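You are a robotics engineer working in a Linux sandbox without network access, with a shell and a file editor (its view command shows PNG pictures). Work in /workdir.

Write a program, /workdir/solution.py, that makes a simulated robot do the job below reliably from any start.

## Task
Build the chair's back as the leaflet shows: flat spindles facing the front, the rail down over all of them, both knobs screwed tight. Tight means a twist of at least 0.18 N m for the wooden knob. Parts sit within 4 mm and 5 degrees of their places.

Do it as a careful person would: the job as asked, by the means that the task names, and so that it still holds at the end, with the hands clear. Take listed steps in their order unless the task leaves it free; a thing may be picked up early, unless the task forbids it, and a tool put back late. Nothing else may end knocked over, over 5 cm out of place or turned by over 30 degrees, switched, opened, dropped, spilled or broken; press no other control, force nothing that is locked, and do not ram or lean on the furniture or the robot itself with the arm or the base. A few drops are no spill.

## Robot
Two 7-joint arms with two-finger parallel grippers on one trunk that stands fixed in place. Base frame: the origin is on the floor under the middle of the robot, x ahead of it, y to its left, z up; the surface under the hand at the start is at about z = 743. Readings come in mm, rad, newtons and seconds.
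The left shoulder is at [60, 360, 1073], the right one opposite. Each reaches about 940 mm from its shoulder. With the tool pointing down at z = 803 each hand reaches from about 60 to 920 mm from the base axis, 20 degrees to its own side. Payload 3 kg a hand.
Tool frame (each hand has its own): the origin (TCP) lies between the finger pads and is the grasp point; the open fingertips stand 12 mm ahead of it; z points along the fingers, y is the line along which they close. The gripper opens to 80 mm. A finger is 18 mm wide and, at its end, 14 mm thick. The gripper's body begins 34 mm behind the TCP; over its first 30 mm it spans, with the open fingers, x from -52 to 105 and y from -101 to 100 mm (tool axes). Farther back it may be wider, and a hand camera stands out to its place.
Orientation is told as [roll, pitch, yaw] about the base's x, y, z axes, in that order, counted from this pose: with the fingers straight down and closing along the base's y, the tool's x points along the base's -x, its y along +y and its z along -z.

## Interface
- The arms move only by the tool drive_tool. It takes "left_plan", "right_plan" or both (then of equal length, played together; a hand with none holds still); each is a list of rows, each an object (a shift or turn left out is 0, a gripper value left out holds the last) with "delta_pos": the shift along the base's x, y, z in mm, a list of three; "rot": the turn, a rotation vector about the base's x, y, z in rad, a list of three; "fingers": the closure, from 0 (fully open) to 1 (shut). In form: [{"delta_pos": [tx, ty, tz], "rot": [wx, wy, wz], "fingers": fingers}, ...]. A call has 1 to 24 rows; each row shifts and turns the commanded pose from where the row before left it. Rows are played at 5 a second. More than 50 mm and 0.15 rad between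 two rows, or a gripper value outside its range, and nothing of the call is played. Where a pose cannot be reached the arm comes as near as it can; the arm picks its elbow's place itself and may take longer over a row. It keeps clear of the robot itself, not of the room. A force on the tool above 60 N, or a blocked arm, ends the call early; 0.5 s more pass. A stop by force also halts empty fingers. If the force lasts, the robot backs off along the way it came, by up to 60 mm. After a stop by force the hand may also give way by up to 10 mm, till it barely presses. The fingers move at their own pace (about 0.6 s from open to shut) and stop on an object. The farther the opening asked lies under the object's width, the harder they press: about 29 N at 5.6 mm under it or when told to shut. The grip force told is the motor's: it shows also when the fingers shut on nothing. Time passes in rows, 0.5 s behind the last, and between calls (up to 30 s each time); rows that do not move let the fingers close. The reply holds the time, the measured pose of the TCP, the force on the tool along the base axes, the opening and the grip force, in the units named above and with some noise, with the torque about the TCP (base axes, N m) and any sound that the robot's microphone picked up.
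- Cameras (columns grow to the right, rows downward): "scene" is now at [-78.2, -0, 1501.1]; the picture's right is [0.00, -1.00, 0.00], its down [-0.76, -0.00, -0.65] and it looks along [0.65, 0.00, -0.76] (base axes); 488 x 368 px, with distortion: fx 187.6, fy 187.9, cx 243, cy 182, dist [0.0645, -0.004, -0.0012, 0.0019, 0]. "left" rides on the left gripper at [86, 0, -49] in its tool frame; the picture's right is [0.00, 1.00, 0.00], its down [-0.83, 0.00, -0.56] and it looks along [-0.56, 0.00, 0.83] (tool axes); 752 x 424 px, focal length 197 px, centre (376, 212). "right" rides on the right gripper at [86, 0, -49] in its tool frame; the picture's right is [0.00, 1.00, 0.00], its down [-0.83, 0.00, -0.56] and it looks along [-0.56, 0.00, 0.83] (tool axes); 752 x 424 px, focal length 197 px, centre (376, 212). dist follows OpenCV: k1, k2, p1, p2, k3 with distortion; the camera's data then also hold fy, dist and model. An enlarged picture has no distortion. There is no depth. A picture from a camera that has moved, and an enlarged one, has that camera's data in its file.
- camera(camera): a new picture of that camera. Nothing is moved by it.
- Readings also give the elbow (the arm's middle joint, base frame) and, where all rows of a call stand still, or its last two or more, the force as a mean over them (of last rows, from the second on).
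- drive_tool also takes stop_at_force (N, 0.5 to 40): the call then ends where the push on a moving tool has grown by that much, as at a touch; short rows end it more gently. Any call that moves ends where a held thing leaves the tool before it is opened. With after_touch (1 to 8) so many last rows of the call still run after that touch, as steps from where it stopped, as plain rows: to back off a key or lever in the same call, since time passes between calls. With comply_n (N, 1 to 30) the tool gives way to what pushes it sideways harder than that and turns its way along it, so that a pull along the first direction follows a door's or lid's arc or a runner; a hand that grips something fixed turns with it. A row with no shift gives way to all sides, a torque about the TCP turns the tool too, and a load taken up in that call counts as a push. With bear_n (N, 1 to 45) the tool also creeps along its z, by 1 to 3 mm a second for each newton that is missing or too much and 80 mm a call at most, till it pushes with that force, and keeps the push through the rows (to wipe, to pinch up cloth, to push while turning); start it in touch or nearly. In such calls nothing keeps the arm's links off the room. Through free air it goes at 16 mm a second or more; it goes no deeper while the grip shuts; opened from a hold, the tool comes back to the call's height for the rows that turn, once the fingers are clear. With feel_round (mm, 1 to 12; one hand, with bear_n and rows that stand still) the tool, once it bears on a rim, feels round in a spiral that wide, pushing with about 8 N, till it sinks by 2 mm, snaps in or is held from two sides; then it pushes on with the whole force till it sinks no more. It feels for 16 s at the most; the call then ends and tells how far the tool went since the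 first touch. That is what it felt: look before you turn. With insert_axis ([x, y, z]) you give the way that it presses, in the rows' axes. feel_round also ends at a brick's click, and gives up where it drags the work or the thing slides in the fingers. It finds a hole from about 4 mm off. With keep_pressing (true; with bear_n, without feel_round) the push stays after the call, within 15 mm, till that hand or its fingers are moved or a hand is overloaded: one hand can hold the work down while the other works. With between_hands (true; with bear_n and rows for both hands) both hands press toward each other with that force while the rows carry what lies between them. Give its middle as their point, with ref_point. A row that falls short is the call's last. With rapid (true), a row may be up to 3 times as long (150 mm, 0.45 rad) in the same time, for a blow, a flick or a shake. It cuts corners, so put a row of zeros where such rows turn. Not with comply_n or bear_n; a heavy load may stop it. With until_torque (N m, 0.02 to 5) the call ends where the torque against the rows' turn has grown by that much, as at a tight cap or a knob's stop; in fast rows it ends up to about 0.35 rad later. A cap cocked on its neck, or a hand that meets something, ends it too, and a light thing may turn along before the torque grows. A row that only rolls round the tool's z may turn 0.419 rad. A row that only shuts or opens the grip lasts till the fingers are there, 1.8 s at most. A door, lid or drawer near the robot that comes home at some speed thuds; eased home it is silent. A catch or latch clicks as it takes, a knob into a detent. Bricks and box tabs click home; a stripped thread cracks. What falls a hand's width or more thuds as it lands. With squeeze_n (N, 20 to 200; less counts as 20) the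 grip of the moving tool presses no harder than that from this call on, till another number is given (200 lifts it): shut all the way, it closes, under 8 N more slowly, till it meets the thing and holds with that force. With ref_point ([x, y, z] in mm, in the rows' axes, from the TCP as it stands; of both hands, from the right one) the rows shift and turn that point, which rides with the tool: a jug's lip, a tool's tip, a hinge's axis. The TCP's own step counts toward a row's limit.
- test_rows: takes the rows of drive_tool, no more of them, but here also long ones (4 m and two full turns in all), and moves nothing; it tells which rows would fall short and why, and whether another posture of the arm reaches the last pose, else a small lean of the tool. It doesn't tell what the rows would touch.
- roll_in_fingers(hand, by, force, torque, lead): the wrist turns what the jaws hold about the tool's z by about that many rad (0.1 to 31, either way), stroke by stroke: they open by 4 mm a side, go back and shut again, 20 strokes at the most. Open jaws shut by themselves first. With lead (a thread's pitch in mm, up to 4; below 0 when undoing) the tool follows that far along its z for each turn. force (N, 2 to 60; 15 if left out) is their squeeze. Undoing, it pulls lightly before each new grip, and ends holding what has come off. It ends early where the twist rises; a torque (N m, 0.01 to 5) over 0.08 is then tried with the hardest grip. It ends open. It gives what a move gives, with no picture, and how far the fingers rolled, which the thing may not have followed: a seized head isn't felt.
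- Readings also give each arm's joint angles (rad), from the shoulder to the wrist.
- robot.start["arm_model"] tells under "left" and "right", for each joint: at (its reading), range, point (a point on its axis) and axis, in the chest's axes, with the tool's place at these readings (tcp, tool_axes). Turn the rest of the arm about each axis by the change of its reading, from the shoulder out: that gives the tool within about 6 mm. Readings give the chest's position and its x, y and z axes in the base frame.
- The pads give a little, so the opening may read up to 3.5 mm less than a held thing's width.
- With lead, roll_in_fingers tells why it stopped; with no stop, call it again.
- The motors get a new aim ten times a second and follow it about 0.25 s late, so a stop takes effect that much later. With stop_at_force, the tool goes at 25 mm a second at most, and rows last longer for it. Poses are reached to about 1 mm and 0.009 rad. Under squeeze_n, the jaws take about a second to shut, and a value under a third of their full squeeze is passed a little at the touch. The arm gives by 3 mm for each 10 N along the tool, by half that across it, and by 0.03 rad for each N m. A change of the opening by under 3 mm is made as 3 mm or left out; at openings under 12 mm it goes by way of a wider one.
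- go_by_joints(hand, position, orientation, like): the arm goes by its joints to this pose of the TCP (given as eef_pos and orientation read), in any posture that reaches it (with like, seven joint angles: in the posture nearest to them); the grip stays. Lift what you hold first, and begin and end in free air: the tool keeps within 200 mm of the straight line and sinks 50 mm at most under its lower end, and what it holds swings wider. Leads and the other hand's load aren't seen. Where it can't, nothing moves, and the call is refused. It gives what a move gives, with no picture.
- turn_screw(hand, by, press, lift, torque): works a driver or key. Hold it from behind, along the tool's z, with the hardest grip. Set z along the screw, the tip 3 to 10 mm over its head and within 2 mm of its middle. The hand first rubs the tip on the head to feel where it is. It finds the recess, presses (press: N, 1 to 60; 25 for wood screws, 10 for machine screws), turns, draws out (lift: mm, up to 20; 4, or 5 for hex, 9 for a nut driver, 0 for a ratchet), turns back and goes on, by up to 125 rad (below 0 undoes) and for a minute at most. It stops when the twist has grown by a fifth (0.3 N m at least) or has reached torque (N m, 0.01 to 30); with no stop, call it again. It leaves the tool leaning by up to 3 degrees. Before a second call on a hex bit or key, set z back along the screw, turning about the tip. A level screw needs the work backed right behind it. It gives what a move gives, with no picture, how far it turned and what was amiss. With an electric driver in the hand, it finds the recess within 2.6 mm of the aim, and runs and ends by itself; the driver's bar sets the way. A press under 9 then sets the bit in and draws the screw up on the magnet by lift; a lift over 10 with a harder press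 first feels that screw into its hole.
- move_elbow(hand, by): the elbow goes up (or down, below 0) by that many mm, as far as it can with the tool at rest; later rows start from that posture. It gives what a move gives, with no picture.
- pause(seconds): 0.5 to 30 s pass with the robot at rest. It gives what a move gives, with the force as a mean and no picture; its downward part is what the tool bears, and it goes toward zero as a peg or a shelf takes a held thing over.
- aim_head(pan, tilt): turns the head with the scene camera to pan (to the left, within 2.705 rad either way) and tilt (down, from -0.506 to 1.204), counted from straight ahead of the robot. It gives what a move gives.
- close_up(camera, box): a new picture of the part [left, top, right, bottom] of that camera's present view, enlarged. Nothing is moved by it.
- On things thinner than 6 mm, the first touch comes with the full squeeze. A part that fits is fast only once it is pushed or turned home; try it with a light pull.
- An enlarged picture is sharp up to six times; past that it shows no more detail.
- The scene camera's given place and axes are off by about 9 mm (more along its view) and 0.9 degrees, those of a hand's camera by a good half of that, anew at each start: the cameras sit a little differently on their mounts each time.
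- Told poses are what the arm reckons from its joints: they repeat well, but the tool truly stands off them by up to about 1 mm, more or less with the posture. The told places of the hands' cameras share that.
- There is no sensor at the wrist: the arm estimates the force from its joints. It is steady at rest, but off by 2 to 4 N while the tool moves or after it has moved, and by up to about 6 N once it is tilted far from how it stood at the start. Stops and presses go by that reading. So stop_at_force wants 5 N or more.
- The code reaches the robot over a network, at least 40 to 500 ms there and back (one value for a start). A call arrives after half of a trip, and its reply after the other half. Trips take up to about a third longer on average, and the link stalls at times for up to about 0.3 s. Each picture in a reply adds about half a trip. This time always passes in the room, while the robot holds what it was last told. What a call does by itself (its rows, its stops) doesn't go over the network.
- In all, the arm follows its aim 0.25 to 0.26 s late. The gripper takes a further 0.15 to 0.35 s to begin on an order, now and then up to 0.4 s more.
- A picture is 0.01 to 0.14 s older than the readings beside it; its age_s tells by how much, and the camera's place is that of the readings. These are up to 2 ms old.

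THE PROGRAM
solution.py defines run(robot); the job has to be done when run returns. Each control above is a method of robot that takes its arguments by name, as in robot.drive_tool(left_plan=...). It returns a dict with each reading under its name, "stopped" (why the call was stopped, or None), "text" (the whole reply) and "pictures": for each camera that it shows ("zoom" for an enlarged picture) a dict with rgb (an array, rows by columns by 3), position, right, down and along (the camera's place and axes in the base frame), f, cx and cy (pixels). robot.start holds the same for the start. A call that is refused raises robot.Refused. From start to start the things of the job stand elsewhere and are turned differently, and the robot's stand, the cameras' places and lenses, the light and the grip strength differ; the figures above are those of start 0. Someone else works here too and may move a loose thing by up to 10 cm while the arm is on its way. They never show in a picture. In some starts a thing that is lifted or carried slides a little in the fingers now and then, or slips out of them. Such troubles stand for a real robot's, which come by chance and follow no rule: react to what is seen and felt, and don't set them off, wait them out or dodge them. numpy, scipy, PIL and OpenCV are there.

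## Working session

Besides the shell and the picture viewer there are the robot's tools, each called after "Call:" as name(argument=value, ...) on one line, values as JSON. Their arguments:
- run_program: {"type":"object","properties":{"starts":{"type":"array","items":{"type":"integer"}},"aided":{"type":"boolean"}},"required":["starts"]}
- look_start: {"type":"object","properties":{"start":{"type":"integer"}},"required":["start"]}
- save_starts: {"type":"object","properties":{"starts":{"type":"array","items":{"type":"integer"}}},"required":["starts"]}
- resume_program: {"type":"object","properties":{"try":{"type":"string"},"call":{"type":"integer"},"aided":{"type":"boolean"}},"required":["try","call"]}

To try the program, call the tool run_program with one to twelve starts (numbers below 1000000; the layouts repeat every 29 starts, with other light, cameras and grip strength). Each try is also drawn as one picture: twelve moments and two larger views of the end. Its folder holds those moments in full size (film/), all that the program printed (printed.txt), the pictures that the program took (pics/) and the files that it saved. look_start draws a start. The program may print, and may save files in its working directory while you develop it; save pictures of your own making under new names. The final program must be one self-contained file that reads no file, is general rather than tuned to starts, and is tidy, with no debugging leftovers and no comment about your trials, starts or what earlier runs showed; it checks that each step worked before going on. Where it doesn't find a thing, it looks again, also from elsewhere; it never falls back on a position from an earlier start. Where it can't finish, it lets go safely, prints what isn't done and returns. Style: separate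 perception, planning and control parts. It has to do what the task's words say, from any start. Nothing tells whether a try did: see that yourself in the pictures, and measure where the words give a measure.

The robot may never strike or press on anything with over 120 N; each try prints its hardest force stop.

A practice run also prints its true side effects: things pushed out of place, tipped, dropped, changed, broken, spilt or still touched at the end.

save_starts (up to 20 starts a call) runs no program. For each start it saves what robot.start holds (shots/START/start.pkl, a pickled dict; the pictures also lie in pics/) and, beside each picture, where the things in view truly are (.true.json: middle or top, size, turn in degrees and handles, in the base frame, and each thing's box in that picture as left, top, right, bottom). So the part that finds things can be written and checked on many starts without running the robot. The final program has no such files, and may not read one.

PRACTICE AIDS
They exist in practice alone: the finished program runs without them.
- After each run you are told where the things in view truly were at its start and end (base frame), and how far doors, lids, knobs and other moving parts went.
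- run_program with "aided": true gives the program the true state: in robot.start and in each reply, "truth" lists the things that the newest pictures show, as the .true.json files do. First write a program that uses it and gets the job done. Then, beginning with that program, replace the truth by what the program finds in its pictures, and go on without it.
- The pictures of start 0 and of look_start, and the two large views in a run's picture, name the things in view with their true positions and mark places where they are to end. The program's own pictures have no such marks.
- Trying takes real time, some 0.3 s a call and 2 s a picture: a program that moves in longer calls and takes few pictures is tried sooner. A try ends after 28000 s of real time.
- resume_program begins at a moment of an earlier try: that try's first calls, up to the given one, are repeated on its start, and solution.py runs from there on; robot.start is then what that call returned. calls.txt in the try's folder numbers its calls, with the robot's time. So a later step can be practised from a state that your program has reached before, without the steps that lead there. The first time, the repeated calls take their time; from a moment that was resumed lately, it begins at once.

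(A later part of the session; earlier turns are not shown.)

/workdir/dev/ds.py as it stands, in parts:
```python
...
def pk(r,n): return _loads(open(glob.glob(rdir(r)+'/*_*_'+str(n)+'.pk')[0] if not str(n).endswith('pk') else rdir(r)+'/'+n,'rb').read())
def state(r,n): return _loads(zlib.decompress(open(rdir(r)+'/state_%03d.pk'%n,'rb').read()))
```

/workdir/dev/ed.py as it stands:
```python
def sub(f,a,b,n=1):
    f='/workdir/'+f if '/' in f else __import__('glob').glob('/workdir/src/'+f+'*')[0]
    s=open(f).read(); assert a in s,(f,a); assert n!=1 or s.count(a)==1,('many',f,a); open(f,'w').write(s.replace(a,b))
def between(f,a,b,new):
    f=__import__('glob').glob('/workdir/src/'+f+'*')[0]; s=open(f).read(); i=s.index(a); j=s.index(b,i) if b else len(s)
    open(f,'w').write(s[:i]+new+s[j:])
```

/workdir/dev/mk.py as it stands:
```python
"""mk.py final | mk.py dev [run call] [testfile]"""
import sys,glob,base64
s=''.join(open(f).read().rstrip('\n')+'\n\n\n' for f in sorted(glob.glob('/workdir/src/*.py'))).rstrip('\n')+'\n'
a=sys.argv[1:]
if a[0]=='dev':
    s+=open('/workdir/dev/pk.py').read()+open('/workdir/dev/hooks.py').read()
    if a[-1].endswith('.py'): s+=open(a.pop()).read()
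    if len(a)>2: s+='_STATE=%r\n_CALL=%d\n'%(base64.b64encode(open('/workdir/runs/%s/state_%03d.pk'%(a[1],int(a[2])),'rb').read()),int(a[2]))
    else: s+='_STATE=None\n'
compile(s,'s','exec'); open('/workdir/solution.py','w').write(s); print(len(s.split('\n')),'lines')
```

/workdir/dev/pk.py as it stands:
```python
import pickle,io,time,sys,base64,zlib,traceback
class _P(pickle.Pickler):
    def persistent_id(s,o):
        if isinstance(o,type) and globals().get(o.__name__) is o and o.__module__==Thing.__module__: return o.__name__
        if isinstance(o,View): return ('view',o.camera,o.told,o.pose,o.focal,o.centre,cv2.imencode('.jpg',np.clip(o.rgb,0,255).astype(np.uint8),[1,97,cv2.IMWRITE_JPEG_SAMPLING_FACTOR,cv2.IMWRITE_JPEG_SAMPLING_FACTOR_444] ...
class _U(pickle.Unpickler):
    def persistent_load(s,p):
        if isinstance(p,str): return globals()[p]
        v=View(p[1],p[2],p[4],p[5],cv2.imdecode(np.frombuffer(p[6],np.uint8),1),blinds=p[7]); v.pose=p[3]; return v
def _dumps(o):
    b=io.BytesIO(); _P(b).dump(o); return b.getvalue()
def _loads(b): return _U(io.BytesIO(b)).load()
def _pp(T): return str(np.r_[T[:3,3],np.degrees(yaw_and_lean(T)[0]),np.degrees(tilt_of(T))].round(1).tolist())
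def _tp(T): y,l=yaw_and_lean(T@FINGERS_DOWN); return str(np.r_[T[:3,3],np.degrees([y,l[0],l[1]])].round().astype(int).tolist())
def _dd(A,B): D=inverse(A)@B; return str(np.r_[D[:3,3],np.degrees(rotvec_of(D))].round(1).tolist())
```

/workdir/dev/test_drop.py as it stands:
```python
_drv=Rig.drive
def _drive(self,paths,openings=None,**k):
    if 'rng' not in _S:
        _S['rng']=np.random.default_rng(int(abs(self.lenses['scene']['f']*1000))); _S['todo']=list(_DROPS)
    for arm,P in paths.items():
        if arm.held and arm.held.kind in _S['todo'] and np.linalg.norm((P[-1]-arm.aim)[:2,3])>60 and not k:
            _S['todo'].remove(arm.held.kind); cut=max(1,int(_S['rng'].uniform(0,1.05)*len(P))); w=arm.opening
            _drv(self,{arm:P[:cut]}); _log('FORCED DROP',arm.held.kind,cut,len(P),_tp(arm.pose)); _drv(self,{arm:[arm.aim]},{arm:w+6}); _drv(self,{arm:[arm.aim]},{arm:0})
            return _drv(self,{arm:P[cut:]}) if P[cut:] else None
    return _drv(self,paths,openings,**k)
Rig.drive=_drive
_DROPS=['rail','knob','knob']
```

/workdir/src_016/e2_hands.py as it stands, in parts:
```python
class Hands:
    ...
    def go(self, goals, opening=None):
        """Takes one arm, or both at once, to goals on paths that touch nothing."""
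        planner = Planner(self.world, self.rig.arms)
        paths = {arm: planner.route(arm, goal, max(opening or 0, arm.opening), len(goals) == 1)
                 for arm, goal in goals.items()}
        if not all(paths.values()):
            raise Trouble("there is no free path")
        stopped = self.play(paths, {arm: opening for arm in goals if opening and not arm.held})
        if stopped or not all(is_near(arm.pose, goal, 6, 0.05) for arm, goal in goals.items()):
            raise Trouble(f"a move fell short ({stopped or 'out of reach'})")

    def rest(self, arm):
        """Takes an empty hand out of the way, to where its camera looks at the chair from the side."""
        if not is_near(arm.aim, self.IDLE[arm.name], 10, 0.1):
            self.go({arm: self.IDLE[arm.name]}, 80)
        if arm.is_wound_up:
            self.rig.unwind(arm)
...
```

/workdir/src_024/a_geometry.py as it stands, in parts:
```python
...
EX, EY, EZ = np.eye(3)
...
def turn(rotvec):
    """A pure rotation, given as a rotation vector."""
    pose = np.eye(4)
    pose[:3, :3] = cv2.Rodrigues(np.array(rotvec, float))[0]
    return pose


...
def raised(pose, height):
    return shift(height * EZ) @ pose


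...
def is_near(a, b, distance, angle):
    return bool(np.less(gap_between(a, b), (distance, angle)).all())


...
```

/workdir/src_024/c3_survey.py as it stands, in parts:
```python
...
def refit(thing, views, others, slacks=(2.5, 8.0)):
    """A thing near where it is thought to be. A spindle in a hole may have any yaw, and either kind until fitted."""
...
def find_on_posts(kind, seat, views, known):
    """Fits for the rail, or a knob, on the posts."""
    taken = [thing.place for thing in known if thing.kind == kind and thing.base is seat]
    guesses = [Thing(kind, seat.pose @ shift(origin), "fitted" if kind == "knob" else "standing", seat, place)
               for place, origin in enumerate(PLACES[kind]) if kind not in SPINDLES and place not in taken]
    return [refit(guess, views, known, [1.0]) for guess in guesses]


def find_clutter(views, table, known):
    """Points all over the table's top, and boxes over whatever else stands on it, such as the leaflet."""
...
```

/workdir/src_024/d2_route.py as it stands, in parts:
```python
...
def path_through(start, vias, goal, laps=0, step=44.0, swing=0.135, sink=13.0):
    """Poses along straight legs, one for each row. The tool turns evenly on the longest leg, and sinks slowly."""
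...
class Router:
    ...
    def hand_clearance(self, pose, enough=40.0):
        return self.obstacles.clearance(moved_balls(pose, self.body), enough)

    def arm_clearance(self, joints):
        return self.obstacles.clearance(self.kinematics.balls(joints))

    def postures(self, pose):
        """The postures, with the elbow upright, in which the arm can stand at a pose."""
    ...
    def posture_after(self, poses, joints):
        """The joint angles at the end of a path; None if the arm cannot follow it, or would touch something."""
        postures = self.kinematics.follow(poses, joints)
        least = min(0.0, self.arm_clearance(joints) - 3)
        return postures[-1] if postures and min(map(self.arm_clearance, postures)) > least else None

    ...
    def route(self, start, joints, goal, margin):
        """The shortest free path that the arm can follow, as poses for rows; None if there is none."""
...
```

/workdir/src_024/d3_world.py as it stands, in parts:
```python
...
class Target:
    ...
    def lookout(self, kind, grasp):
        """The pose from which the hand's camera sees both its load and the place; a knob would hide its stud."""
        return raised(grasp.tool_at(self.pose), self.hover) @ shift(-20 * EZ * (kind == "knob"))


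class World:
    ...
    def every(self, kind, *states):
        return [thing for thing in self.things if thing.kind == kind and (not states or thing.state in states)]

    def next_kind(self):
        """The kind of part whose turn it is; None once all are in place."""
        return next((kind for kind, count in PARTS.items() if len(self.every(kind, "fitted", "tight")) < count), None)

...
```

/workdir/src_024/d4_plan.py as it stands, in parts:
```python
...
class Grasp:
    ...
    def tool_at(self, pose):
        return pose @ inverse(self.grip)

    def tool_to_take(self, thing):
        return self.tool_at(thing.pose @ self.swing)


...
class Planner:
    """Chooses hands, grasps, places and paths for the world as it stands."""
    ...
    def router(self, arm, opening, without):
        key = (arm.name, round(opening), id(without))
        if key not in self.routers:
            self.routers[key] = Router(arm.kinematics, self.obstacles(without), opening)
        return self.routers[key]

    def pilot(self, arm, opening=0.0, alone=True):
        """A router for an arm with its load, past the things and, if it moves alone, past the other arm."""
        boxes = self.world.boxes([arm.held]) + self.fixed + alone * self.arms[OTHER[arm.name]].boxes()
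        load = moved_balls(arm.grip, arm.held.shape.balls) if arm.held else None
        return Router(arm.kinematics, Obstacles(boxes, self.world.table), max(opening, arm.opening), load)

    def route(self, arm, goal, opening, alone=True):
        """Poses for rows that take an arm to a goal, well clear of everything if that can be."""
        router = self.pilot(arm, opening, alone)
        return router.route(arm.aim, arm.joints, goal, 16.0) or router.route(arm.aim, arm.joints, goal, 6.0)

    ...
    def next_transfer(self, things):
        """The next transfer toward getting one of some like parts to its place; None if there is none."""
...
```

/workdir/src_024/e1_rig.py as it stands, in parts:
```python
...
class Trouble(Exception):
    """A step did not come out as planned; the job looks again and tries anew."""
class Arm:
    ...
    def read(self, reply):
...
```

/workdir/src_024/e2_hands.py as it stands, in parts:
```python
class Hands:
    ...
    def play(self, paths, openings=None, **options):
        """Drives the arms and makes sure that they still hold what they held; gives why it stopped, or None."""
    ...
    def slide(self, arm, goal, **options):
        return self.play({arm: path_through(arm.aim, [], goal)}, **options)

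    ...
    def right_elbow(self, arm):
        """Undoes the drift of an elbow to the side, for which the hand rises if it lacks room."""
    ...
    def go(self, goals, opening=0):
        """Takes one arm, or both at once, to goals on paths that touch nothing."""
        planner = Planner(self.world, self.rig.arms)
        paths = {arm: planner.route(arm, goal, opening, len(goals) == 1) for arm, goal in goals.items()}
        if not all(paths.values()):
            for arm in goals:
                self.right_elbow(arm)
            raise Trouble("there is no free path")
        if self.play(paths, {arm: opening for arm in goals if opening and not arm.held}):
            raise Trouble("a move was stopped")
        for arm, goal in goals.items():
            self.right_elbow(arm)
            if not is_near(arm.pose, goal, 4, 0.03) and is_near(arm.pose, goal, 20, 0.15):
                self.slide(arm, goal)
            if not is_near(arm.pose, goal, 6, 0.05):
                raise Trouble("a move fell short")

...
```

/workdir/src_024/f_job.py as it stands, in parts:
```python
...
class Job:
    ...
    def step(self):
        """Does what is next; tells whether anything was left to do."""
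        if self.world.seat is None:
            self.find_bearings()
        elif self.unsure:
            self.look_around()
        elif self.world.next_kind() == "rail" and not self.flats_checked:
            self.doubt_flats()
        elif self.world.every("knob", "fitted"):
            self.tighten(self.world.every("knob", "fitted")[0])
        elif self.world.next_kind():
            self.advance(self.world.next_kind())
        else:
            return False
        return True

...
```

```bash
cd /workdir && sed -n 30,80p dev/ds.py; cat src/d1_kin.py | sed -n 1,89p
```

```text
        c=np.array(x['centre'],float); yaw=np.radians(x['yaw']); z0=x['foot_top_z'][0]; n=x['name']
        if n=='chair seat': out.append(Thing('seat',upright([*c[:2],z0+34],yaw)@shift(0,149.5,0)))
        elif n=='top rail': out.append(Thing('rail',upright([*c[:2],z0],yaw)@shift(0,27,0)))
        elif n=='wooden knob': out.append(Thing('knob',upright([*c[:2],z0],0)))
        elif n=='spindle block': out.append(Thing('block',upright([*c[:2],z0+35],yaw+(np.pi/2 if x['size'][0]<100 else 0))))
        elif 'spindle' in n:
            if x['tilt']<20: out.append(Thing(n.split()[0],upright([*c[:2],z0],yaw),'standing'))
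            else: out.append(Thing(n.split()[0],upright(c,yaw)@turn(np.pi/2*EX)@shift(0,0,-94.5)))
        elif n=='leaflet': leaf=box(-np.array(x['size'])/2,np.array(x['size'])/2,0,upright(c,yaw))
    return out,leaf
def topview(th,leaf=None,sc=0.5,im=None,col=None):
    if im is None: im=np.full((int(1000*sc),int(1400*sc),3),255,np.uint8)
    px=lambda P:np.int32(np.c_[(700-P[:,1])*sc,(1150-P[:,0])*sc]*16)
    for t in th:
        for p in t.pieces(): cv2.polylines(im,[cv2.convexHull(px(p))],True,col or ((200,0,0) if t.state=='loose' and t.kind in('flat','round') else (0,0,0)),1,cv2.LINE_AA,4)
    if leaf: cv2.polylines(im,[cv2.convexHull(px(carry(leaf[0],corners(-leaf[1],leaf[1]))))],True,(0,0,200),1,cv2.LINE_AA,4)
    for s in (1,-1): cv2.polylines(im,[px(ring(800,0,90)+(60,360*s,0))],True,(0,160,0),1,cv2.LINE_AA,4)
    return im

def draw(v,things,others=(),sc=1):
    im=np.ascontiguousarray(np.clip(v.rgb,0,255).astype(np.uint8))
    if sc!=1: im=cv2.resize(im,None,fx=sc,fy=sc,interpolation=cv2.INTER_CUBIC if sc>1 else cv2.INTER_AREA)
    for t in things:
        o=outline_of(t,v,others)
        if not o: continue
        off,cl=o.nearest_edges(3.5*o.tolerance()); ok=(cl>.22)&(abs(off)<1.3*o.tolerance())
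        for p,k in zip((v.project(o.points)+.5)*sc-.5,ok): cv2.circle(im,tuple(int(x*16) for x in p),14,(0,255,0) if k else (255,0,255),-1,cv2.LINE_AA,4)
    return im if v.camera=='scene' else np.ascontiguousarray(im[::-1,::-1])
def boxfit(im,w,h):
    k=min(w/im.shape[1],h/im.shape[0]); return cv2.resize(im,None,fx=k,fy=k,interpolation=cv2.INTER_AREA)
def sheet(ims,cols,n='a'): show(vcat([hcat(ims[i:i+cols]) for i in range(0,len(ims),cols)]),n)
def pp(T): return np.r_[T[:3,3],np.degrees(yaw_and_lean(T)[0]),np.degrees(tilt_of(T))]
def rect(v,o,ex,ey,xs,ys):
    X,Y=np.meshgrid(xs,ys); return np.clip(read_at(v.rgb,v.project(o+X[...,None]*ex+Y[...,None]*ey)),0,255).astype(np.uint8)
def gridded(v,o,ex,ey,xr,yr,st,g=10,gamma=1):
    xs=np.arange(xr[0],xr[1],st); ys=np.arange(yr[1],yr[0],-st)
    im=np.ascontiguousarray((255*(rect(v,o,ex,ey,xs,ys)/255)**gamma).astype(np.uint8)); ov=im.copy()
    X=range(int(np.ceil(xr[0]/g))*g,int(xr[1]),g); Y=range(int(np.ceil(yr[0]/g))*g,int(yr[1]),g)
    for x in X: ov[:,min(len(xs)-1,int(round((x-xr[0])/st)))]=(0,255,0)
    for y in Y: ov[min(len(ys)-1,int(round((yr[1]-y)/st)))]=(0,255,0)
    im=cv2.addWeighted(im,.75,ov,.25,0)
    for x in X: cv2.putText(im,str(x),(int((x-xr[0])/st),10),0,.35,(255,255,0))
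    for y in Y: cv2.putText(im,str(y),(0,int((yr[1]-y)/st)),0,.35,(255,255,0))
    return im
exec(open('/workdir/dev/pk.py').read())
def rdir(r): return (glob.glob('/workdir/runs/'+r) or sorted(glob.glob('/workdir/runs/*_start'+r)))[-1]
def pk(r,n): return _loads(open(glob.glob(rdir(r)+'/*_*_'+str(n)+'.pk')[0] if not str(n).endswith('pk') else rdir(r)+'/'+n,'rb').read())
def state(r,n): return _loads(zlib.decompress(open(rdir(r)+'/state_%03d.pk'%n,'rb').read()))
# ======================================================================================
# Planning
# ======================================================================================


class Kinematics:
    """The chain of one arm: where its links are, and which joint angles follow a path."""

    LIMIT_MARGIN = 0.07
    STRETCH_MARGIN = 5.0
    ROOM_FOR_EASE = np.array([0.45, 0.45, 0.45, 0.2, 0.45, 0.45, 0.45])
    FOREARM = [(0, 0, 58), (0, 45, 52), (0, 88, 52), (55, 88, 42), (105, 80, 42), (150, 55, 50), (200, 15, 62),
               (255, 0, 62), (310, 0, 62)]  # balls: how far from the wrist, how far to the side, and the radius

    def __init__(self, model, chest):
        self.rest = np.array(model["at"], float)
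        self.low, self.high = np.array(model["range"], float).T
        self.points = carry(chest, model["point"])
        self.axes = unit(np.array(model["axis"], float) @ chest[:3, :3].T)
        self.tool = shift(carry(chest, model["tcp"]))
        self.tool[:3, :3] = chest[:3, :3] @ Rotation.from_matrix(np.array(model["tool_axes"]).T).as_matrix()
        self.shoulder = self.points[0]
        self.span = np.linalg.norm(np.diff(self.points[[0, 3, 4]], axis=0), axis=1).sum()

    def might_reach(self, pose):
        return np.linalg.norm(pose[:3, 3] - 207 * pose[:3, 2] - self.shoulder) < self.span + 88

    def easy_heading(self, position):
        """The heading of the tool at which the last joint is in the middle of its range."""
        return bearing(position - self.shoulder) + np.sign(self.axes[6, 2]) * (self.low[6] + self.high[6]) / 2

    def forward(self, joints):
        """The pose of the tool, and a point on and the direction of each joint's axis."""
        rotation, origin = np.eye(3), np.zeros(3)
        points, axes = np.empty((7, 3)), np.empty((7, 3))
        for i, change in enumerate(joints - self.rest):
            points[i], axes[i] = rotation @ self.points[i] + origin, rotation @ self.axes[i]
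            rotation = rotation @ cv2.Rodrigues(self.axes[i] * change)[0]
            origin = points[i] - rotation @ self.points[i]
        pose = shift(origin)
        pose[:3, :3] = rotation
        return pose @ self.tool, points, axes

    def solve(self, pose, joints, righting):
        """Joint angles for a pose; None if out of reach. Like the robot, it changes the given ones as little as
        it can and keeps off their limits. `righting`, from 0 to 1, also draws the elbow upright."""
        low, high = self.low + self.LIMIT_MARGIN, self.high - self.LIMIT_MARGIN
        for attempt in range(14):
            tool, points, axes = self.forward(joints)
            error = np.r_[(pose[:3, 3] - tool[:3, 3]) / 400, cv2.Rodrigues(pose[:3, :3] @ tool[:3, :3].T)[0].ravel()]
            if np.abs(error).max() < 1e-3:
                stretched = np.linalg.norm(points[4] - points[0]) > self.span - self.STRETCH_MARGIN
                return None if stretched else joints
            jacobian = np.vstack([np.cross(axes, tool[:3, 3] - points).T / 400, axes.T])
            solver = jacobian.T @ np.linalg.inv(jacobian @ jacobian.T + 1e-3 * np.eye(6))
            ease = 0.5 * (np.clip(joints, low + 0.25, high - 0.25) - joints)
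            ease[2] -= righting * joints[2] * (attempt < 3)
            step = solver @ error + (ease - solver @ (jacobian @ ease)) * (attempt < 8)
            joints = np.clip(joints + step / max(1.0, np.abs(step).max() / 0.4), low, high)
        return None

    def follow(self, poses, joints, righting=0.0):
        """Joint angles for each pose of a path; None if the arm cannot follow it."""
        postures = []
        for pose in poses:
            joints = self.solve(pose, joints, righting)
            if joints is None:
                return None
            postures.append(joints)
        return postures

    def strain(self, joints):
        """0 for an easy posture, rising to about 1 at a joint's limit or at full stretch."""
        points = self.forward(joints)[1]
        slack = (np.minimum(joints - self.low, self.high - joints) / self.ROOM_FOR_EASE).min()
        stretch = np.linalg.norm(points[4] - points[0]) - self.span
        twist = max(0.0, abs(joints[4]) - 1.7)
        return max(0.0, 1 - slack) + max(0.0, 1 + stretch / 40) + twist

    def balls(self, joints):
        """Balls (x, y, z, radius) that cover the forearm and the wrist."""
        tool, points, axes = self.forward(joints)
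        elbow, wrist, back = points[3], points[4], -tool[:3, 2]
        forearm, inward = axes[4] * np.sign(axes[4] @ (elbow - wrist)), -axes[5] * np.sign(self.shoulder[1])
        balls = [(*elbow, 85)] + [(*(tool[:3, 3] + reach * back), 54) for reach in (155, 205, 250)]
        balls += [(*(wrist + reach * forearm + side * inward), radius) for reach, side, radius in self.FOREARM]
        return np.array(balls)
```

```bash
cd /workdir && grep -E "TAKE|go failed" runs/025_start5/log.txt | tail -10 | cut -c1-170; ls runs/025_start{5,16,19,3,20,21,13}/state_* | awk -F/ '{a[$2]=a[$2]" "substr($3,7,3)} END{for(k in a) print k, substr(a[k],length(a[k])-60)}'; cat > dev/h6.py <<'E'
exec(open('/workdir/dev/ds.py').read())
job=state('025_start5',384); P=Planner(job.world,job.arms)
for k in job.world.every('knob','loose'):
    t=P.next_transfer([k]); print(_pp(k.pose), t and (t.arm.name,t.cost,_tp(t.grasp.tool_to_take(k))))
    if t:
        R=P.pilot(t.arm,t.grasp.opening); g=t.grasp.tool_to_take(k)
        print([round(R.hand_clearance(raised(g,h))) for h in (0,20,45,65,100,150,200,300)],[round(R.arm_clearance(q)) for q in R.postures(raised(g,65))],R.postures(raised(g,65)))
E
python3 dev/h6.py
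```

```text
347 461s TAKE left knob loose None None [459, 241, 763, -60, 0, 0] at 18 w 30.0
361 492s    go failed left [458, -2, 1035, -52, 0, 0] at [457, -2, 1034, -52, 0, 0] [0.63, 0.01, 0.11, 2.15, 0.0, 0.98, -0.17]
384 509s TAKE left knob loose None None [728, 239, 764, -75, 0, 0] at 18 w 30.0
482 687s TAKE left knob loose None None [459, 58, 764, -45, 0, -16] at 19 w 30.0
492 718s    go failed left [614, -153, 850, 8, 0, -16] at [457, 59, 810, -45, 0, -16] [0.53, 0.36, 0.11, 2.55, 0.02, -0.05, -0.18]
498 718s    go failed left [498, -222, 849, -82, 0, -16] at [457, 59, 810, -45, 0, -16] [0.53, 0.36, 0.11, 2.55, 0.02, -0.05, -0.18]
504 718s    go failed left [495, -223, 849, -52, 0, -16] at [457, 59, 810, -45, 0, -16] [0.53, 0.36, 0.11, 2.55, 0.02, -0.05, -0.18]
510 718s    go failed left [501, -222, 849, -112, 0, -16] at [457, 59, 810, -45, 0, -16] [0.53, 0.36, 0.11, 2.55, 0.02, -0.05, -0.18]
516 718s    go failed left [604, -237, 849, -52, 0, -16] at [457, 59, 810, -45, 0, -16] [0.53, 0.36, 0.11, 2.55, 0.02, -0.05, -0.18]
522 718s    go failed left [515, -140, 849, 158, 0, -16] at [457, 59, 810, -45, 0, -16] [0.53, 0.36, 0.11, 2.55, 0.02, -0.05, -0.18]
025_start16 7 259 269 273 296 306 310 333 343 352 420 443 468 493 518 543
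025_start19 9 362 372 376 399 409 413 436 446 456 565 588 613 638 663 688
025_start3 2 267 270 273 296 301 304 307 330 335 338 341 364 369 372 375
025_start5 0 320 324 347 357 361 384 394 403 459 482 492 498 504 510 516
025_start20 5 250 253 256 279 284 287 290 313 318 321 324 347 352 355 358
025_start21 4 259 262 265 288 293 296 299 322 327 330 333 356 361 364 367
025_start13 9 234 238 244 254 290 296 331 337 372 378 387 410 419 454 460
[728.1, 239.4, 745.6, 0.0, 0.0] ('left', np.float64(0.473254631822686), '[728, 239, 764, -75, 0, 0]')
[5, 25, 39, 40, 40, 40, 40, 40] [40] [array([ 0.16,  0.71,  0.03,  1.68, -0.02,  0.75, -1.12])]
[458.6, 58.1, 745.7, 0.0, 0.0] ('left', np.float64(2.0230450317370283), '[459, 58, 764, -45, 0, -16]')
[0, 0, 10, 10, 4, 8, 11, 40] [29] [array([ 0.52,  0.3 ,  0.13,  2.56,  0.08,  0.  , -0.23])]
```

```bash
cd /workdir && cat > dev/h6.py <<'E'
exec(open('/workdir/dev/ds.py').read())
job=state('025_start5',492); P=Planner(job.world,job.arms); arm=job.arms['left']; k=arm.held
t=P.next_transfer([k]); print(t.cost,t.target.state,_tp(t.grasp.tool_at(t.target.pose)))
R=P.pilot(arm); g=arm.aim
H=(0,10,20,30,45,65,100,150,200,220,300)
print([round(R.hand_clearance(raised(g,h)),1) for h in H]); print([R.posture_after(path_through(g,[],raised(g,h)),arm.joints) is not None for h in H])
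print(R.hand_clearance(t.target.lookout('knob',t.grasp)))
E
python3 dev/h6.py
```

```text
4.596910737836678 loose [499, -228, 799, -82, 0, -16]
[np.float64(11.5), np.float64(11.5), np.float64(11.5), np.float64(11.5), np.float64(7.9), np.float64(6.0), np.float64(7.7), np.float64(24.4), np.float64(26.8), np.float64(39.3), 40.0]
[True, True, True, True, True, True, True, True, True, True, True]
40.0
```

```bash
cd /workdir && python3 - <<'E'
import sys; sys.path.insert(0,'dev')
from ed import *
sub('d4','''        return router.route(arm.aim, arm.joints, goal, 16.0) or router.route(arm.aim, arm.joints, goal, 6.0)''',
'''        return next(filter(None, (router.route(arm.aim, arm.joints, goal, margin) for margin in (16, 6, 1.5))), None)''')
sub('e2','''        if self.play(paths, {arm: opening for arm in goals if opening and not arm.held}):
            raise Trouble("a move was stopped")
        for arm, goal in goals.items():
            self.right_elbow(arm)
''','''        stopped = self.play(paths, {arm: opening for arm in goals if opening and not arm.held})
        blocked = [arm for arm in goals if arm.force[2] > 12 and not is_near(arm.pose, goals[arm], 3, 0.03)]
        for arm in blocked:
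            self.slide(arm, raised(arm.pose, 50))
        if stopped or blocked:
            raise Trouble("a move was stopped")
        for arm, goal in goals.items():
            self.right_elbow(arm)
''')
sub('f_','''        elif self.world.next_kind() == "rail" and not self.flats_checked:''','''        elif self.world.next_kind() == "rail" and self.world.every("rail") and not self.flats_checked:''')
sub('c3','''    """Fits for the rail, or a knob, on the posts."""''','''    """Fits for the rail, or a knob, on the posts. The rail may have caught on the way down."""''')
sub('c3','''    return [refit(guess, views, known, [1.0]) for guess in guesses]


def find_clutter''','''    caught = [replace(guess, pose=raised(guess.pose, height) @ turn(0.002 * EX))
              for guess in guesses if kind == "rail" for height in (14, 28, 42)]
    return [refit(guess, views, known, [4.0 if guess in caught else 1.0]) for guess in guesses + caught]


def find_clutter''')
E
cat > dev/h6.py <<'E'
exec(open('/workdir/dev/ds.py').read())
_,views,w=pk('025_start9',45)
for f in find_on_posts('rail',w.seat,views,w.things): print(round(f.match,2),f.count,_dd(w.seat.pose,f.thing.pose))
_,views,w=pk('025_start20',42)
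for f in find_on_posts('rail',w.seat,views,w.things): print(round(f.match,2),f.count,_dd(w.seat.pose,f.thing.pose))
E
python3 dev/h6.py; sed -i "s/^_DROPS=.*/_DROPS=['flat','flat','round','round']/" dev/test_drop.py; sed -i "s/and not k:/and not k and _S['rng'].random()<0.6:/" dev/test_drop.py; python3 dev/mk.py dev dev/test_drop.py
```

```text
0.24 1345 [0.4, -2.9, 150.3, 0.0, 0.0, 0.3]
0.41 1495 [0.7, -2.2, 165.0, -19.8, 0.5, -0.8]
0.79 1425 [0.1, -7.2, 166.4, -30.2, 0.1, 0.1]
0.33 1441 [-0.6, 6.6, 190.4, 1.5, 0.5, 0.5]
0.22 1370 [-0.2, 0.4, 150.2, 0.0, 0.0, 0.2]
0.22 1420 [-7.8, -8.9, 156.5, -9.8, -0.3, -0.3]
0.2 1436 [10.5, -5.5, 187.3, -1.0, 0.2, -1.9]
0.22 1376 [-8.5, 1.6, 195.8, 0.1, 2.6, 0.3]
2484 lines
```

Call:
run_program(starts=[3,10,14,18,21,24,27,7], aided=true)

```text
start 3: the program ran to its end; ended at 893 s after 478 calls; force stops 0; side effects: none; picture: runs/026_start3/film.png
truly, at the start (base frame, mm): chair seat middle [476.0, 17.0, 859.0], turned 6.0 degrees; round spindle middle [332.0, -255.0, 847.0], turned -83.0 degrees; flat spindle middle [523.0, -232.0, 847.0], turned -107.0 degrees; round spindle middle [380.0, -249.0, 847.0], turned -83.0 degrees; flat spindle middle [571.0, -227.0, 847.0], turned -83.0 degrees; round spindle middle [428.0, -244.0, 847.0], turned -83.0 degrees; flat spindle middle [785.0, -240.0, 749.0], turned -177.0 degrees; round spindle middle [475.0, -238.0, 847.0], turned -83.0 degrees; top rail middle [479.0, 282.0, 761.0], turned -2.0 degrees; wooden knob middle [372.0, 407.0, 757.0], turned 14.0 degrees; wooden knob middle [514.0, 372.0, 757.0], turned -88.0 degrees; spindle block middle [475.0, -238.0, 760.0], turned 7.0 degrees; leaflet middle [800.0, 414.0, 876.0], turned -88.0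 degrees
truly, at the end (base frame, mm): chair seat middle [476.0, 17.0, 859.0], turned 6.0 degrees; round spindle middle [504.0, 169.0, 847.0], turned -39.0 degrees; flat spindle middle [548.0, 166.0, 847.0], turned -175.0 degrees; round spindle middle [416.0, 159.0, 847.0], turned -99.0 degrees; flat spindle middle [373.0, 147.0, 847.0], turned 6.0 degrees; round spindle middle [417.0, -203.0, 837.0], turned -83.0 degrees; flat spindle middle [460.0, 166.0, 847.0], turned -174.0 degrees; round spindle middle [331.0, 129.0, 847.0], turned 20.0 degrees; top rail middle [479.0, 282.0, 761.0], turned -2.0 degrees; wooden knob middle [372.0, 407.0, 757.0], turned 14.0 degrees; wooden knob middle [514.0, 372.0, 757.0], turned -88.0 degrees
Looking again: the flat spindle has slipped out of the left hand.
Looking again: the round spindle has slipped out of the right hand.
Looking again: a move fell short.
Looking again: a round spindle does not show.
Looking again: a round spindle does not show.
Looking again: a round spindle does not show.
Looking again: a round spindle does not show.
Looking again: a round spindle does not show.
Not done: 1 x round spindle, 1 x top rail, 2 x knob.

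start 10: the program ran to its end; ended at 430 s after 256 calls; force stops 0; side effects: none; picture: runs/026_start10/film.png
truly, at the start (base frame, mm): chair seat middle [606.0, 68.0, 866.0], turned 178.0 degrees; round spindle middle [388.0, -210.0, 854.0], turned -91.0 degrees; flat spindle middle [580.0, -214.0, 854.0], turned -115.0 degrees; round spindle middle [436.0, -211.0, 854.0], turned -91.0 degrees; flat spindle middle [628.0, -216.0, 854.0], turned -91.0 degrees; round spindle middle [484.0, -212.0, 854.0], turned -91.0 degrees; flat spindle middle [770.0, -276.0, 755.0], turned -5.0 degrees; round spindle middle [532.0, -213.0, 854.0], turned -91.0 degrees; top rail middle [622.0, 336.0, 767.0], turned -6.0 degrees; wooden knob middle [510.0, 453.0, 763.0], turned 150.0 degrees; wooden knob middle [630.0, 470.0, 763.0], turned -89.0 degrees; spindle block middle [532.0, -213.0, 767.0], turned -1.0 degrees
truly, at the end (base frame, mm): chair seat middle [619.0, 78.0, 866.0], turned 177.0 degrees; round spindle middle [388.0, -210.0, 854.0], turned -91.0 degrees; flat spindle middle [700.0, -66.0, 854.0], turned 175.0 degrees; round spindle middle [436.0, -211.0, 854.0], turned -91.0 degrees; flat spindle middle [611.0, -72.0, 854.0], turned -4.0 degrees; round spindle middle [484.0, -212.0, 854.0], turned -91.0 degrees; flat spindle middle [627.0, -122.0, 755.0], turned -87.0 degrees; round spindle middle [532.0, -214.0, 854.0], turned -91.0 degrees; top rail middle [622.0, 336.0, 767.0], turned -6.0 degrees; wooden knob middle [510.0, 453.0, 763.0], turned 150.0 degrees; wooden knob middle [630.0, 470.0, 763.0], turned -89.0 degrees
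Looking again: the flat spindle has slipped out of the right hand.
Looking again: there is no way to move the flat spindle.
Looking again: there is no way to move the flat spindle.
Looking again: there is no way to move the flat spindle.
Looking again: there is no way to move the flat spindle.
Looking again: there is no way to move the flat spindle.
Not done: 1 x flat spindle, 4 x round spindle, 1 x top rail, 2 x knob.

start 14: the program ran to its end; ended at 742 s after 323 calls; force stops 0; side effects: none; picture: runs/026_start14/film.png
truly, at the start (base frame, mm): chair seat middle [477.0, -70.0, 863.0], turned -84.0 degrees; round spindle middle [378.0, -391.0, 851.0], turned -76.0 degrees; flat spindle middle [564.0, -344.0, 851.0], turned -100.0 degrees; round spindle middle [425.0, -379.0, 851.0], turned -76.0 degrees; flat spindle middle [611.0, -333.0, 851.0], turned -76.0 degrees; round spindle middle [471.0, -368.0, 851.0], turned -76.0 degrees; flat spindle middle [754.0, -296.0, 752.0], turned -148.0 degrees; round spindle middle [518.0, -356.0, 851.0], turned -76.0 degrees; top rail middle [473.0, 221.0, 764.0], turned 6.0 degrees; wooden knob middle [420.0, 294.0, 760.0], turned -60.0 degrees; wooden knob middle [550.0, 321.0, 760.0], turned -98.0 degrees; spindle block middle [518.0, -356.0, 764.0], turned 14.0 degrees; leaflet middle [802.0, 349.0, 879.0], turned -83.0 degrees
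truly, at the end (base frame, mm): chair seat middle [477.0, -70.0, 863.0], turned -84.0 degrees; round spindle middle [378.0, -391.0, 851.0], turned -76.0 degrees; flat spindle middle [627.0, -55.0, 851.0], turned -84.0 degrees; round spindle middle [425.0, -379.0, 851.0], turned -76.0 degrees; flat spindle middle [637.0, -306.0, 876.0], turned -75.0 degrees; round spindle middle [471.0, -368.0, 851.0], turned -76.0 degrees; flat spindle middle [608.0, 32.0, 851.0], turned 96.0 degrees; round spindle middle [518.0, -356.0, 851.0], turned -76.0 degrees; top rail middle [473.0, 221.0, 764.0], turned 6.0 degrees; wooden knob middle [420.0, 294.0, 760.0], turned -60.0 degrees; wooden knob middle [550.0, 321.0, 760.0], turned -98.0 degrees
Looking again: the flat spindle has slipped out of the right hand.
Looking again: a flat spindle does not show.
Looking again: a flat spindle does not show.
Looking again: a flat spindle does not show.
Looking again: a flat spindle does not show.
Looking again: a flat spindle does not show.
Not done: 1 x flat spindle, 4 x round spindle, 1 x top rail, 2 x knob.

start 18: the program ran to its end; ended at 1372 s after 803 calls; force stops 1, the hardest at 65 N; side effects: none; picture: runs/026_start18/film.png
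truly, at the start (base frame, mm): chair seat middle [459.0, -136.0, 863.0], turned -87.0 degrees; round spindle middle [327.0, -461.0, 851.0], turned -77.0 degrees; flat spindle middle [514.0, -418.0, 851.0], turned -101.0 degrees; round spindle middle [373.0, -450.0, 851.0], turned -77.0 degrees; flat spindle middle [561.0, -407.0, 851.0], turned -77.0 degrees; round spindle middle [420.0, -439.0, 851.0], turned -77.0 degrees; flat spindle middle [807.0, -288.0, 753.0], turned -178.0 degrees; round spindle middle [467.0, -429.0, 851.0], turned -77.0 degrees; top rail middle [502.0, 170.0, 765.0], turned 8.0 degrees; wooden knob middle [431.0, 286.0, 761.0], turned 103.0 degrees; wooden knob middle [566.0, 299.0, 761.0], turned -125.0 degrees; spindle block middle [467.0, -429.0, 764.0], turned 13.0 degrees; leaflet middle [834.0, 231.0, 879.0], turned -86.0 degrees
truly, at the end (base frame, mm): chair seat middle [484.0, -100.0, 863.0], turned -62.0 degrees; round spindle middle [593.0, 9.0, 851.0], turned 42.0 degrees; flat spindle middle [649.0, -111.0, 851.0], turned -61.0 degrees; round spindle middle [635.0, -69.0, 851.0], turned -51.0 degrees; flat spindle middle [617.0, -28.0, 851.0], turned 130.0 degrees; round spindle middle [660.0, -156.0, 851.0], turned -28.0 degrees; flat spindle middle [566.0, 44.0, 851.0], turned 120.0 degrees; round spindle middle [604.0, -76.0, 790.0], turned -3.0 degrees; top rail middle [502.0, 170.0, 765.0], turned 8.0 degrees; wooden knob middle [431.0, 286.0, 761.0], turned 103.0 degrees; wooden knob middle [566.0, 299.0, 761.0], turned -125.0 degrees
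Looking again: the flat spindle has slipped out of the right hand.
Looking again: the flat spindle has slipped out of the right hand.
Looking again: the round spindle has slipped out of the right hand.
Looking again: the round spindle has slipped out of the right hand.
Looking again: a move was stopped.
Looking again: the round spindle has slipped out of the right hand.
Looking again: the left hand has missed the round spindle.
Looking again: the left hand has missed the round spindle.
Looking again: the left hand has missed the round spindle.
Looking again: the left hand has missed the round spindle.
Looking again: there is no way to move the round spindle.
Looking again: there is no way to move the round spindle.
Looking again: there is no way to move the round spindle.
Looking again: there is no way to move the round spindle.
Looking again: there is no way to move the round spindle.
Not done: 1 x round spindle, 1 x top rail, 2 x knob.

start 21: the program ran to its end; ended at 1164 s after 478 calls; force stops 0; side effects: none; picture: runs/026_start21/film.png
truly, at the start (base frame, mm): chair seat middle [557.0, -15.0, 861.0], turned 169.0 degrees; round spindle middle [381.0, -354.0, 849.0], turned -76.0 degrees; flat spindle middle [567.0, -306.0, 849.0], turned -100.0 degrees; round spindle middle [428.0, -342.0, 849.0], turned -76.0 degrees; flat spindle middle [614.0, -294.0, 849.0], turned -76.0 degrees; round spindle middle [474.0, -330.0, 849.0], turned -76.0 degrees; flat spindle middle [660.0, -282.0, 849.0], turned -52.0 degrees; round spindle middle [521.0, -318.0, 849.0], turned -76.0 degrees; top rail middle [494.0, 297.0, 762.0], turned 3.0 degrees; wooden knob middle [363.0, 424.0, 758.0], turned -91.0 degrees; wooden knob middle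 [480.0, 415.0, 758.0], turned -126.0 degrees; spindle block middle [521.0, -318.0, 762.0], turned 14.0 degrees; leaflet middle [873.0, 406.0, 877.0], turned -93.0 degrees
truly, at the end (base frame, mm): chair seat middle [556.0, -15.0, 861.0], turned 169.0 degrees; round spindle middle [381.0, -354.0, 849.0], turned -76.0 degrees; flat spindle middle [444.0, -136.0, 849.0], turned 170.0 degrees; round spindle middle [428.0, -342.0, 849.0], turned -76.0 degrees; flat spindle middle [558.0, -207.0, 839.0], turned -33.0 degrees; round spindle middle [474.0, -330.0, 849.0], turned -76.0 degrees; flat spindle middle [616.0, -169.0, 849.0], turned -10.0 degrees; round spindle middle [521.0, -318.0, 849.0], turned -76.0 degrees; top rail middle [494.0, 297.0, 762.0], turned 3.0 degrees; wooden knob middle [363.0, 424.0, 758.0], turned -91.0 degrees; wooden knob middle [480.0, 415.0, 758.0], turned -126.0 degrees
Looking again: the flat spindle has slipped out of the right hand.
Looking again: the flat spindle has slipped out of the right hand.
Looking again: the right hand has missed the flat spindle.
Looking again: the right arm has no room to take the flat spindle.
Looking again: a flat spindle does not show.
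Looking again: a flat spindle does not show.
Looking again: a flat spindle does not show.
Looking again: a flat spindle does not show.
Looking again: a flat spindle does not show.
Not done: 1 x flat spindle, 4 x round spindle, 1 x top rail, 2 x knob.

start 24: the program ran to its end; ended at 736 s after 338 calls; force stops 0; side effects: none; picture: runs/026_start24/film.png
truly, at the start (base frame, mm): chair seat middle [623.0, -184.0, 854.0], turned 176.0 degrees; round spindle middle [239.0, -398.0, 842.0], turned -99.0 degrees; flat spindle middle [429.0, -427.0, 842.0], turned -123.0 degrees; round spindle middle [287.0, -405.0, 842.0], turned -99.0 degrees; flat spindle middle [477.0, -434.0, 842.0], turned -99.0 degrees; round spindle middle [334.0, -412.0, 842.0], turned -99.0 degrees; flat spindle middle [577.0, -510.0, 751.0], turned 56.0 degrees; round spindle middle [382.0, -420.0, 842.0], turned -99.0 degrees; top rail middle [462.0, 119.0, 755.0], turned -10.0 degrees; wooden knob middle [450.0, 262.0, 751.0], turned -119.0 degrees; wooden knob middle [639.0, 263.0, 751.0], turned -120.0 degrees; spindle block middle [382.0, -420.0, 755.0], turned -9.0 degrees
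truly, at the end (base frame, mm): chair seat middle [623.0, -184.0, 854.0], turned 176.0 degrees; round spindle middle [239.0, -398.0, 842.0], turned -99.0 degrees; flat spindle middle [614.0, -334.0, 842.0], turned 176.0 degrees; round spindle middle [287.0, -405.0, 842.0], turned -99.0 degrees; flat spindle middle [434.0, -419.0, 778.0], turned 151.0 degrees; round spindle middle [334.0, -412.0, 842.0], turned -99.0 degrees; flat spindle middle [527.0, -318.0, 842.0], turned 176.0 degrees; round spindle middle [378.0, -419.0, 842.0], turned -107.0 degrees; top rail middle [462.0, 119.0, 755.0], turned -10.0 degrees; wooden knob middle [450.0, 262.0, 751.0], turned -119.0 degrees; wooden knob middle [639.0, 263.0, 751.0], turned -120.0 degrees
Looking again: the flat spindle has slipped out of the right hand.
Looking again: a flat spindle does not show.
Looking again: a flat spindle does not show.
Looking again: a flat spindle does not show.
Looking again: a flat spindle does not show.
Looking again: a flat spindle does not show.
Not done: 1 x flat spindle, 4 x round spindle, 1 x top rail, 2 x knob.

start 27: the program ran to its end; ended at 1036 s after 489 calls; force stops 0; side effects: none; picture: runs/026_start27/film.png
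truly, at the start (base frame, mm): chair seat middle [606.0, -138.0, 858.0], turned 179.0 degrees; round spindle middle [384.0, -395.0, 846.0], turned -96.0 degrees; flat spindle middle [575.0, -415.0, 846.0], turned -120.0 degrees; round spindle middle [432.0, -400.0, 846.0], turned -96.0 degrees; flat spindle middle [623.0, -420.0, 846.0], turned -96.0 degrees; round spindle middle [480.0, -405.0, 846.0], turned -96.0 degrees; flat spindle middle [670.0, -425.0, 846.0], turned -72.0 degrees; round spindle middle [527.0, -410.0, 846.0], turned -96.0 degrees; top rail middle [533.0, 174.0, 760.0], turned -2.0 degrees; wooden knob middle [416.0, 284.0, 756.0], turned 78.0 degrees; wooden knob middle [617.0, 293.0, 756.0], turned 57.0 degrees; spindle block middle [527.0, -410.0, 759.0], turned -6.0 degrees
truly, at the end (base frame, mm): chair seat middle [606.0, -138.0, 858.0], turned 179.0 degrees; round spindle middle [472.0, -264.0, 846.0], turned -105.0 degrees; flat spindle middle [604.0, -288.0, 846.0], turned 179.0 degrees; round spindle middle [648.0, -286.0, 846.0], turned -89.0 degrees; flat spindle middle [692.0, -279.0, 846.0], turned 179.0 degrees; round spindle middle [543.0, -333.0, 750.0], turned 68.0 degrees; flat spindle middle [516.0, -277.0, 846.0], turned 177.0 degrees; round spindle middle [560.0, -285.0, 846.0], turned -91.0 degrees; top rail middle [533.0, 174.0, 760.0], turned -2.0 degrees; wooden knob middle [416.0, 284.0, 756.0], turned 78.0 degrees; wooden knob middle [617.0, 293.0, 756.0], turned 57.0 degrees
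Looking again: the flat spindle has slipped out of the right hand.
Looking again: a flat spindle does not show.
Looking again: a flat spindle does not show.
Looking again: the round spindle has slipped out of the right hand.
Looking again: the round spindle has slipped out of the right hand.
Looking again: there is no way to move the round spindle.
Looking again: there is no way to move the round spindle.
Looking again: there is no way to move the round spindle.
Looking again: there is no way to move the round spindle.
Looking again: there is no way to move the round spindle.
Not done: 1 x round spindle, 1 x top rail, 2 x knob.

start 7: the program ran to its end; ended at 1192 s after 517 calls; force stops 0; side effects: none; picture: runs/026_start7/film.png
truly, at the start (base frame, mm): chair seat middle [602.0, 31.0, 851.0], turned -83.0 degrees; round spindle middle [452.0, -336.0, 839.0], turned -76.0 degrees; flat spindle middle [638.0, -288.0, 839.0], turned -100.0 degrees; round spindle middle [499.0, -324.0, 839.0], turned -76.0 degrees; flat spindle middle [685.0, -276.0, 839.0], turned -76.0 degrees; round spindle middle [545.0, -312.0, 839.0], turned -76.0 degrees; flat spindle middle [708.0, -332.0, 741.0], turned 118.0 degrees; round spindle middle [592.0, -300.0, 839.0], turned -76.0 degrees; top rail middle [566.0, 323.0, 753.0], turned 2.0 degrees; wooden knob middle [419.0, 410.0, 749.0], turned 124.0 degrees; wooden knob middle [552.0, 466.0, 749.0], turned -98.0 degrees; spindle block middle [592.0, -300.0, 752.0], turned 14.0 degrees; leaflet middle [877.0, 446.0, 868.0], turned -85.0 degrees
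truly, at the end (base frame, mm): chair seat middle [602.0, 31.0, 851.0], turned -82.0 degrees; round spindle middle [420.0, -242.0, 839.0], turned -96.0 degrees; flat spindle middle [730.0, 137.0, 839.0], turned -82.0 degrees; round spindle middle [467.0, -238.0, 839.0], turned -73.0 degrees; flat spindle middle [677.0, -73.0, 864.0], turned -82.0 degrees; round spindle middle [515.0, -233.0, 839.0], turned -73.0 degrees; flat spindle middle [751.0, 51.0, 839.0], turned -84.0 degrees; round spindle middle [563.0, -229.0, 839.0], turned -96.0 degrees; top rail middle [566.0, 323.0, 753.0], turned 2.0 degrees; wooden knob middle [419.0, 410.0, 749.0], turned 124.0 degrees; wooden knob middle [552.0, 466.0, 749.0], turned -98.0 degrees
Looking again: the flat spindle has slipped out of the right hand.
Looking again: the flat spindle has slipped out of the right hand.
Looking again: the flat spindle has slipped out of the right hand.
Looking again: the flat spindle has slipped out of the left hand.
Looking again: a flat spindle does not show.
Looking again: a flat spindle does not show.
Looking again: a flat spindle does not show.
Looking again: a flat spindle does not show.
Looking again: a flat spindle does not show.
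Not done: 1 x flat spindle, 4 x round spindle, 1 x top rail, 2 x knob.
```

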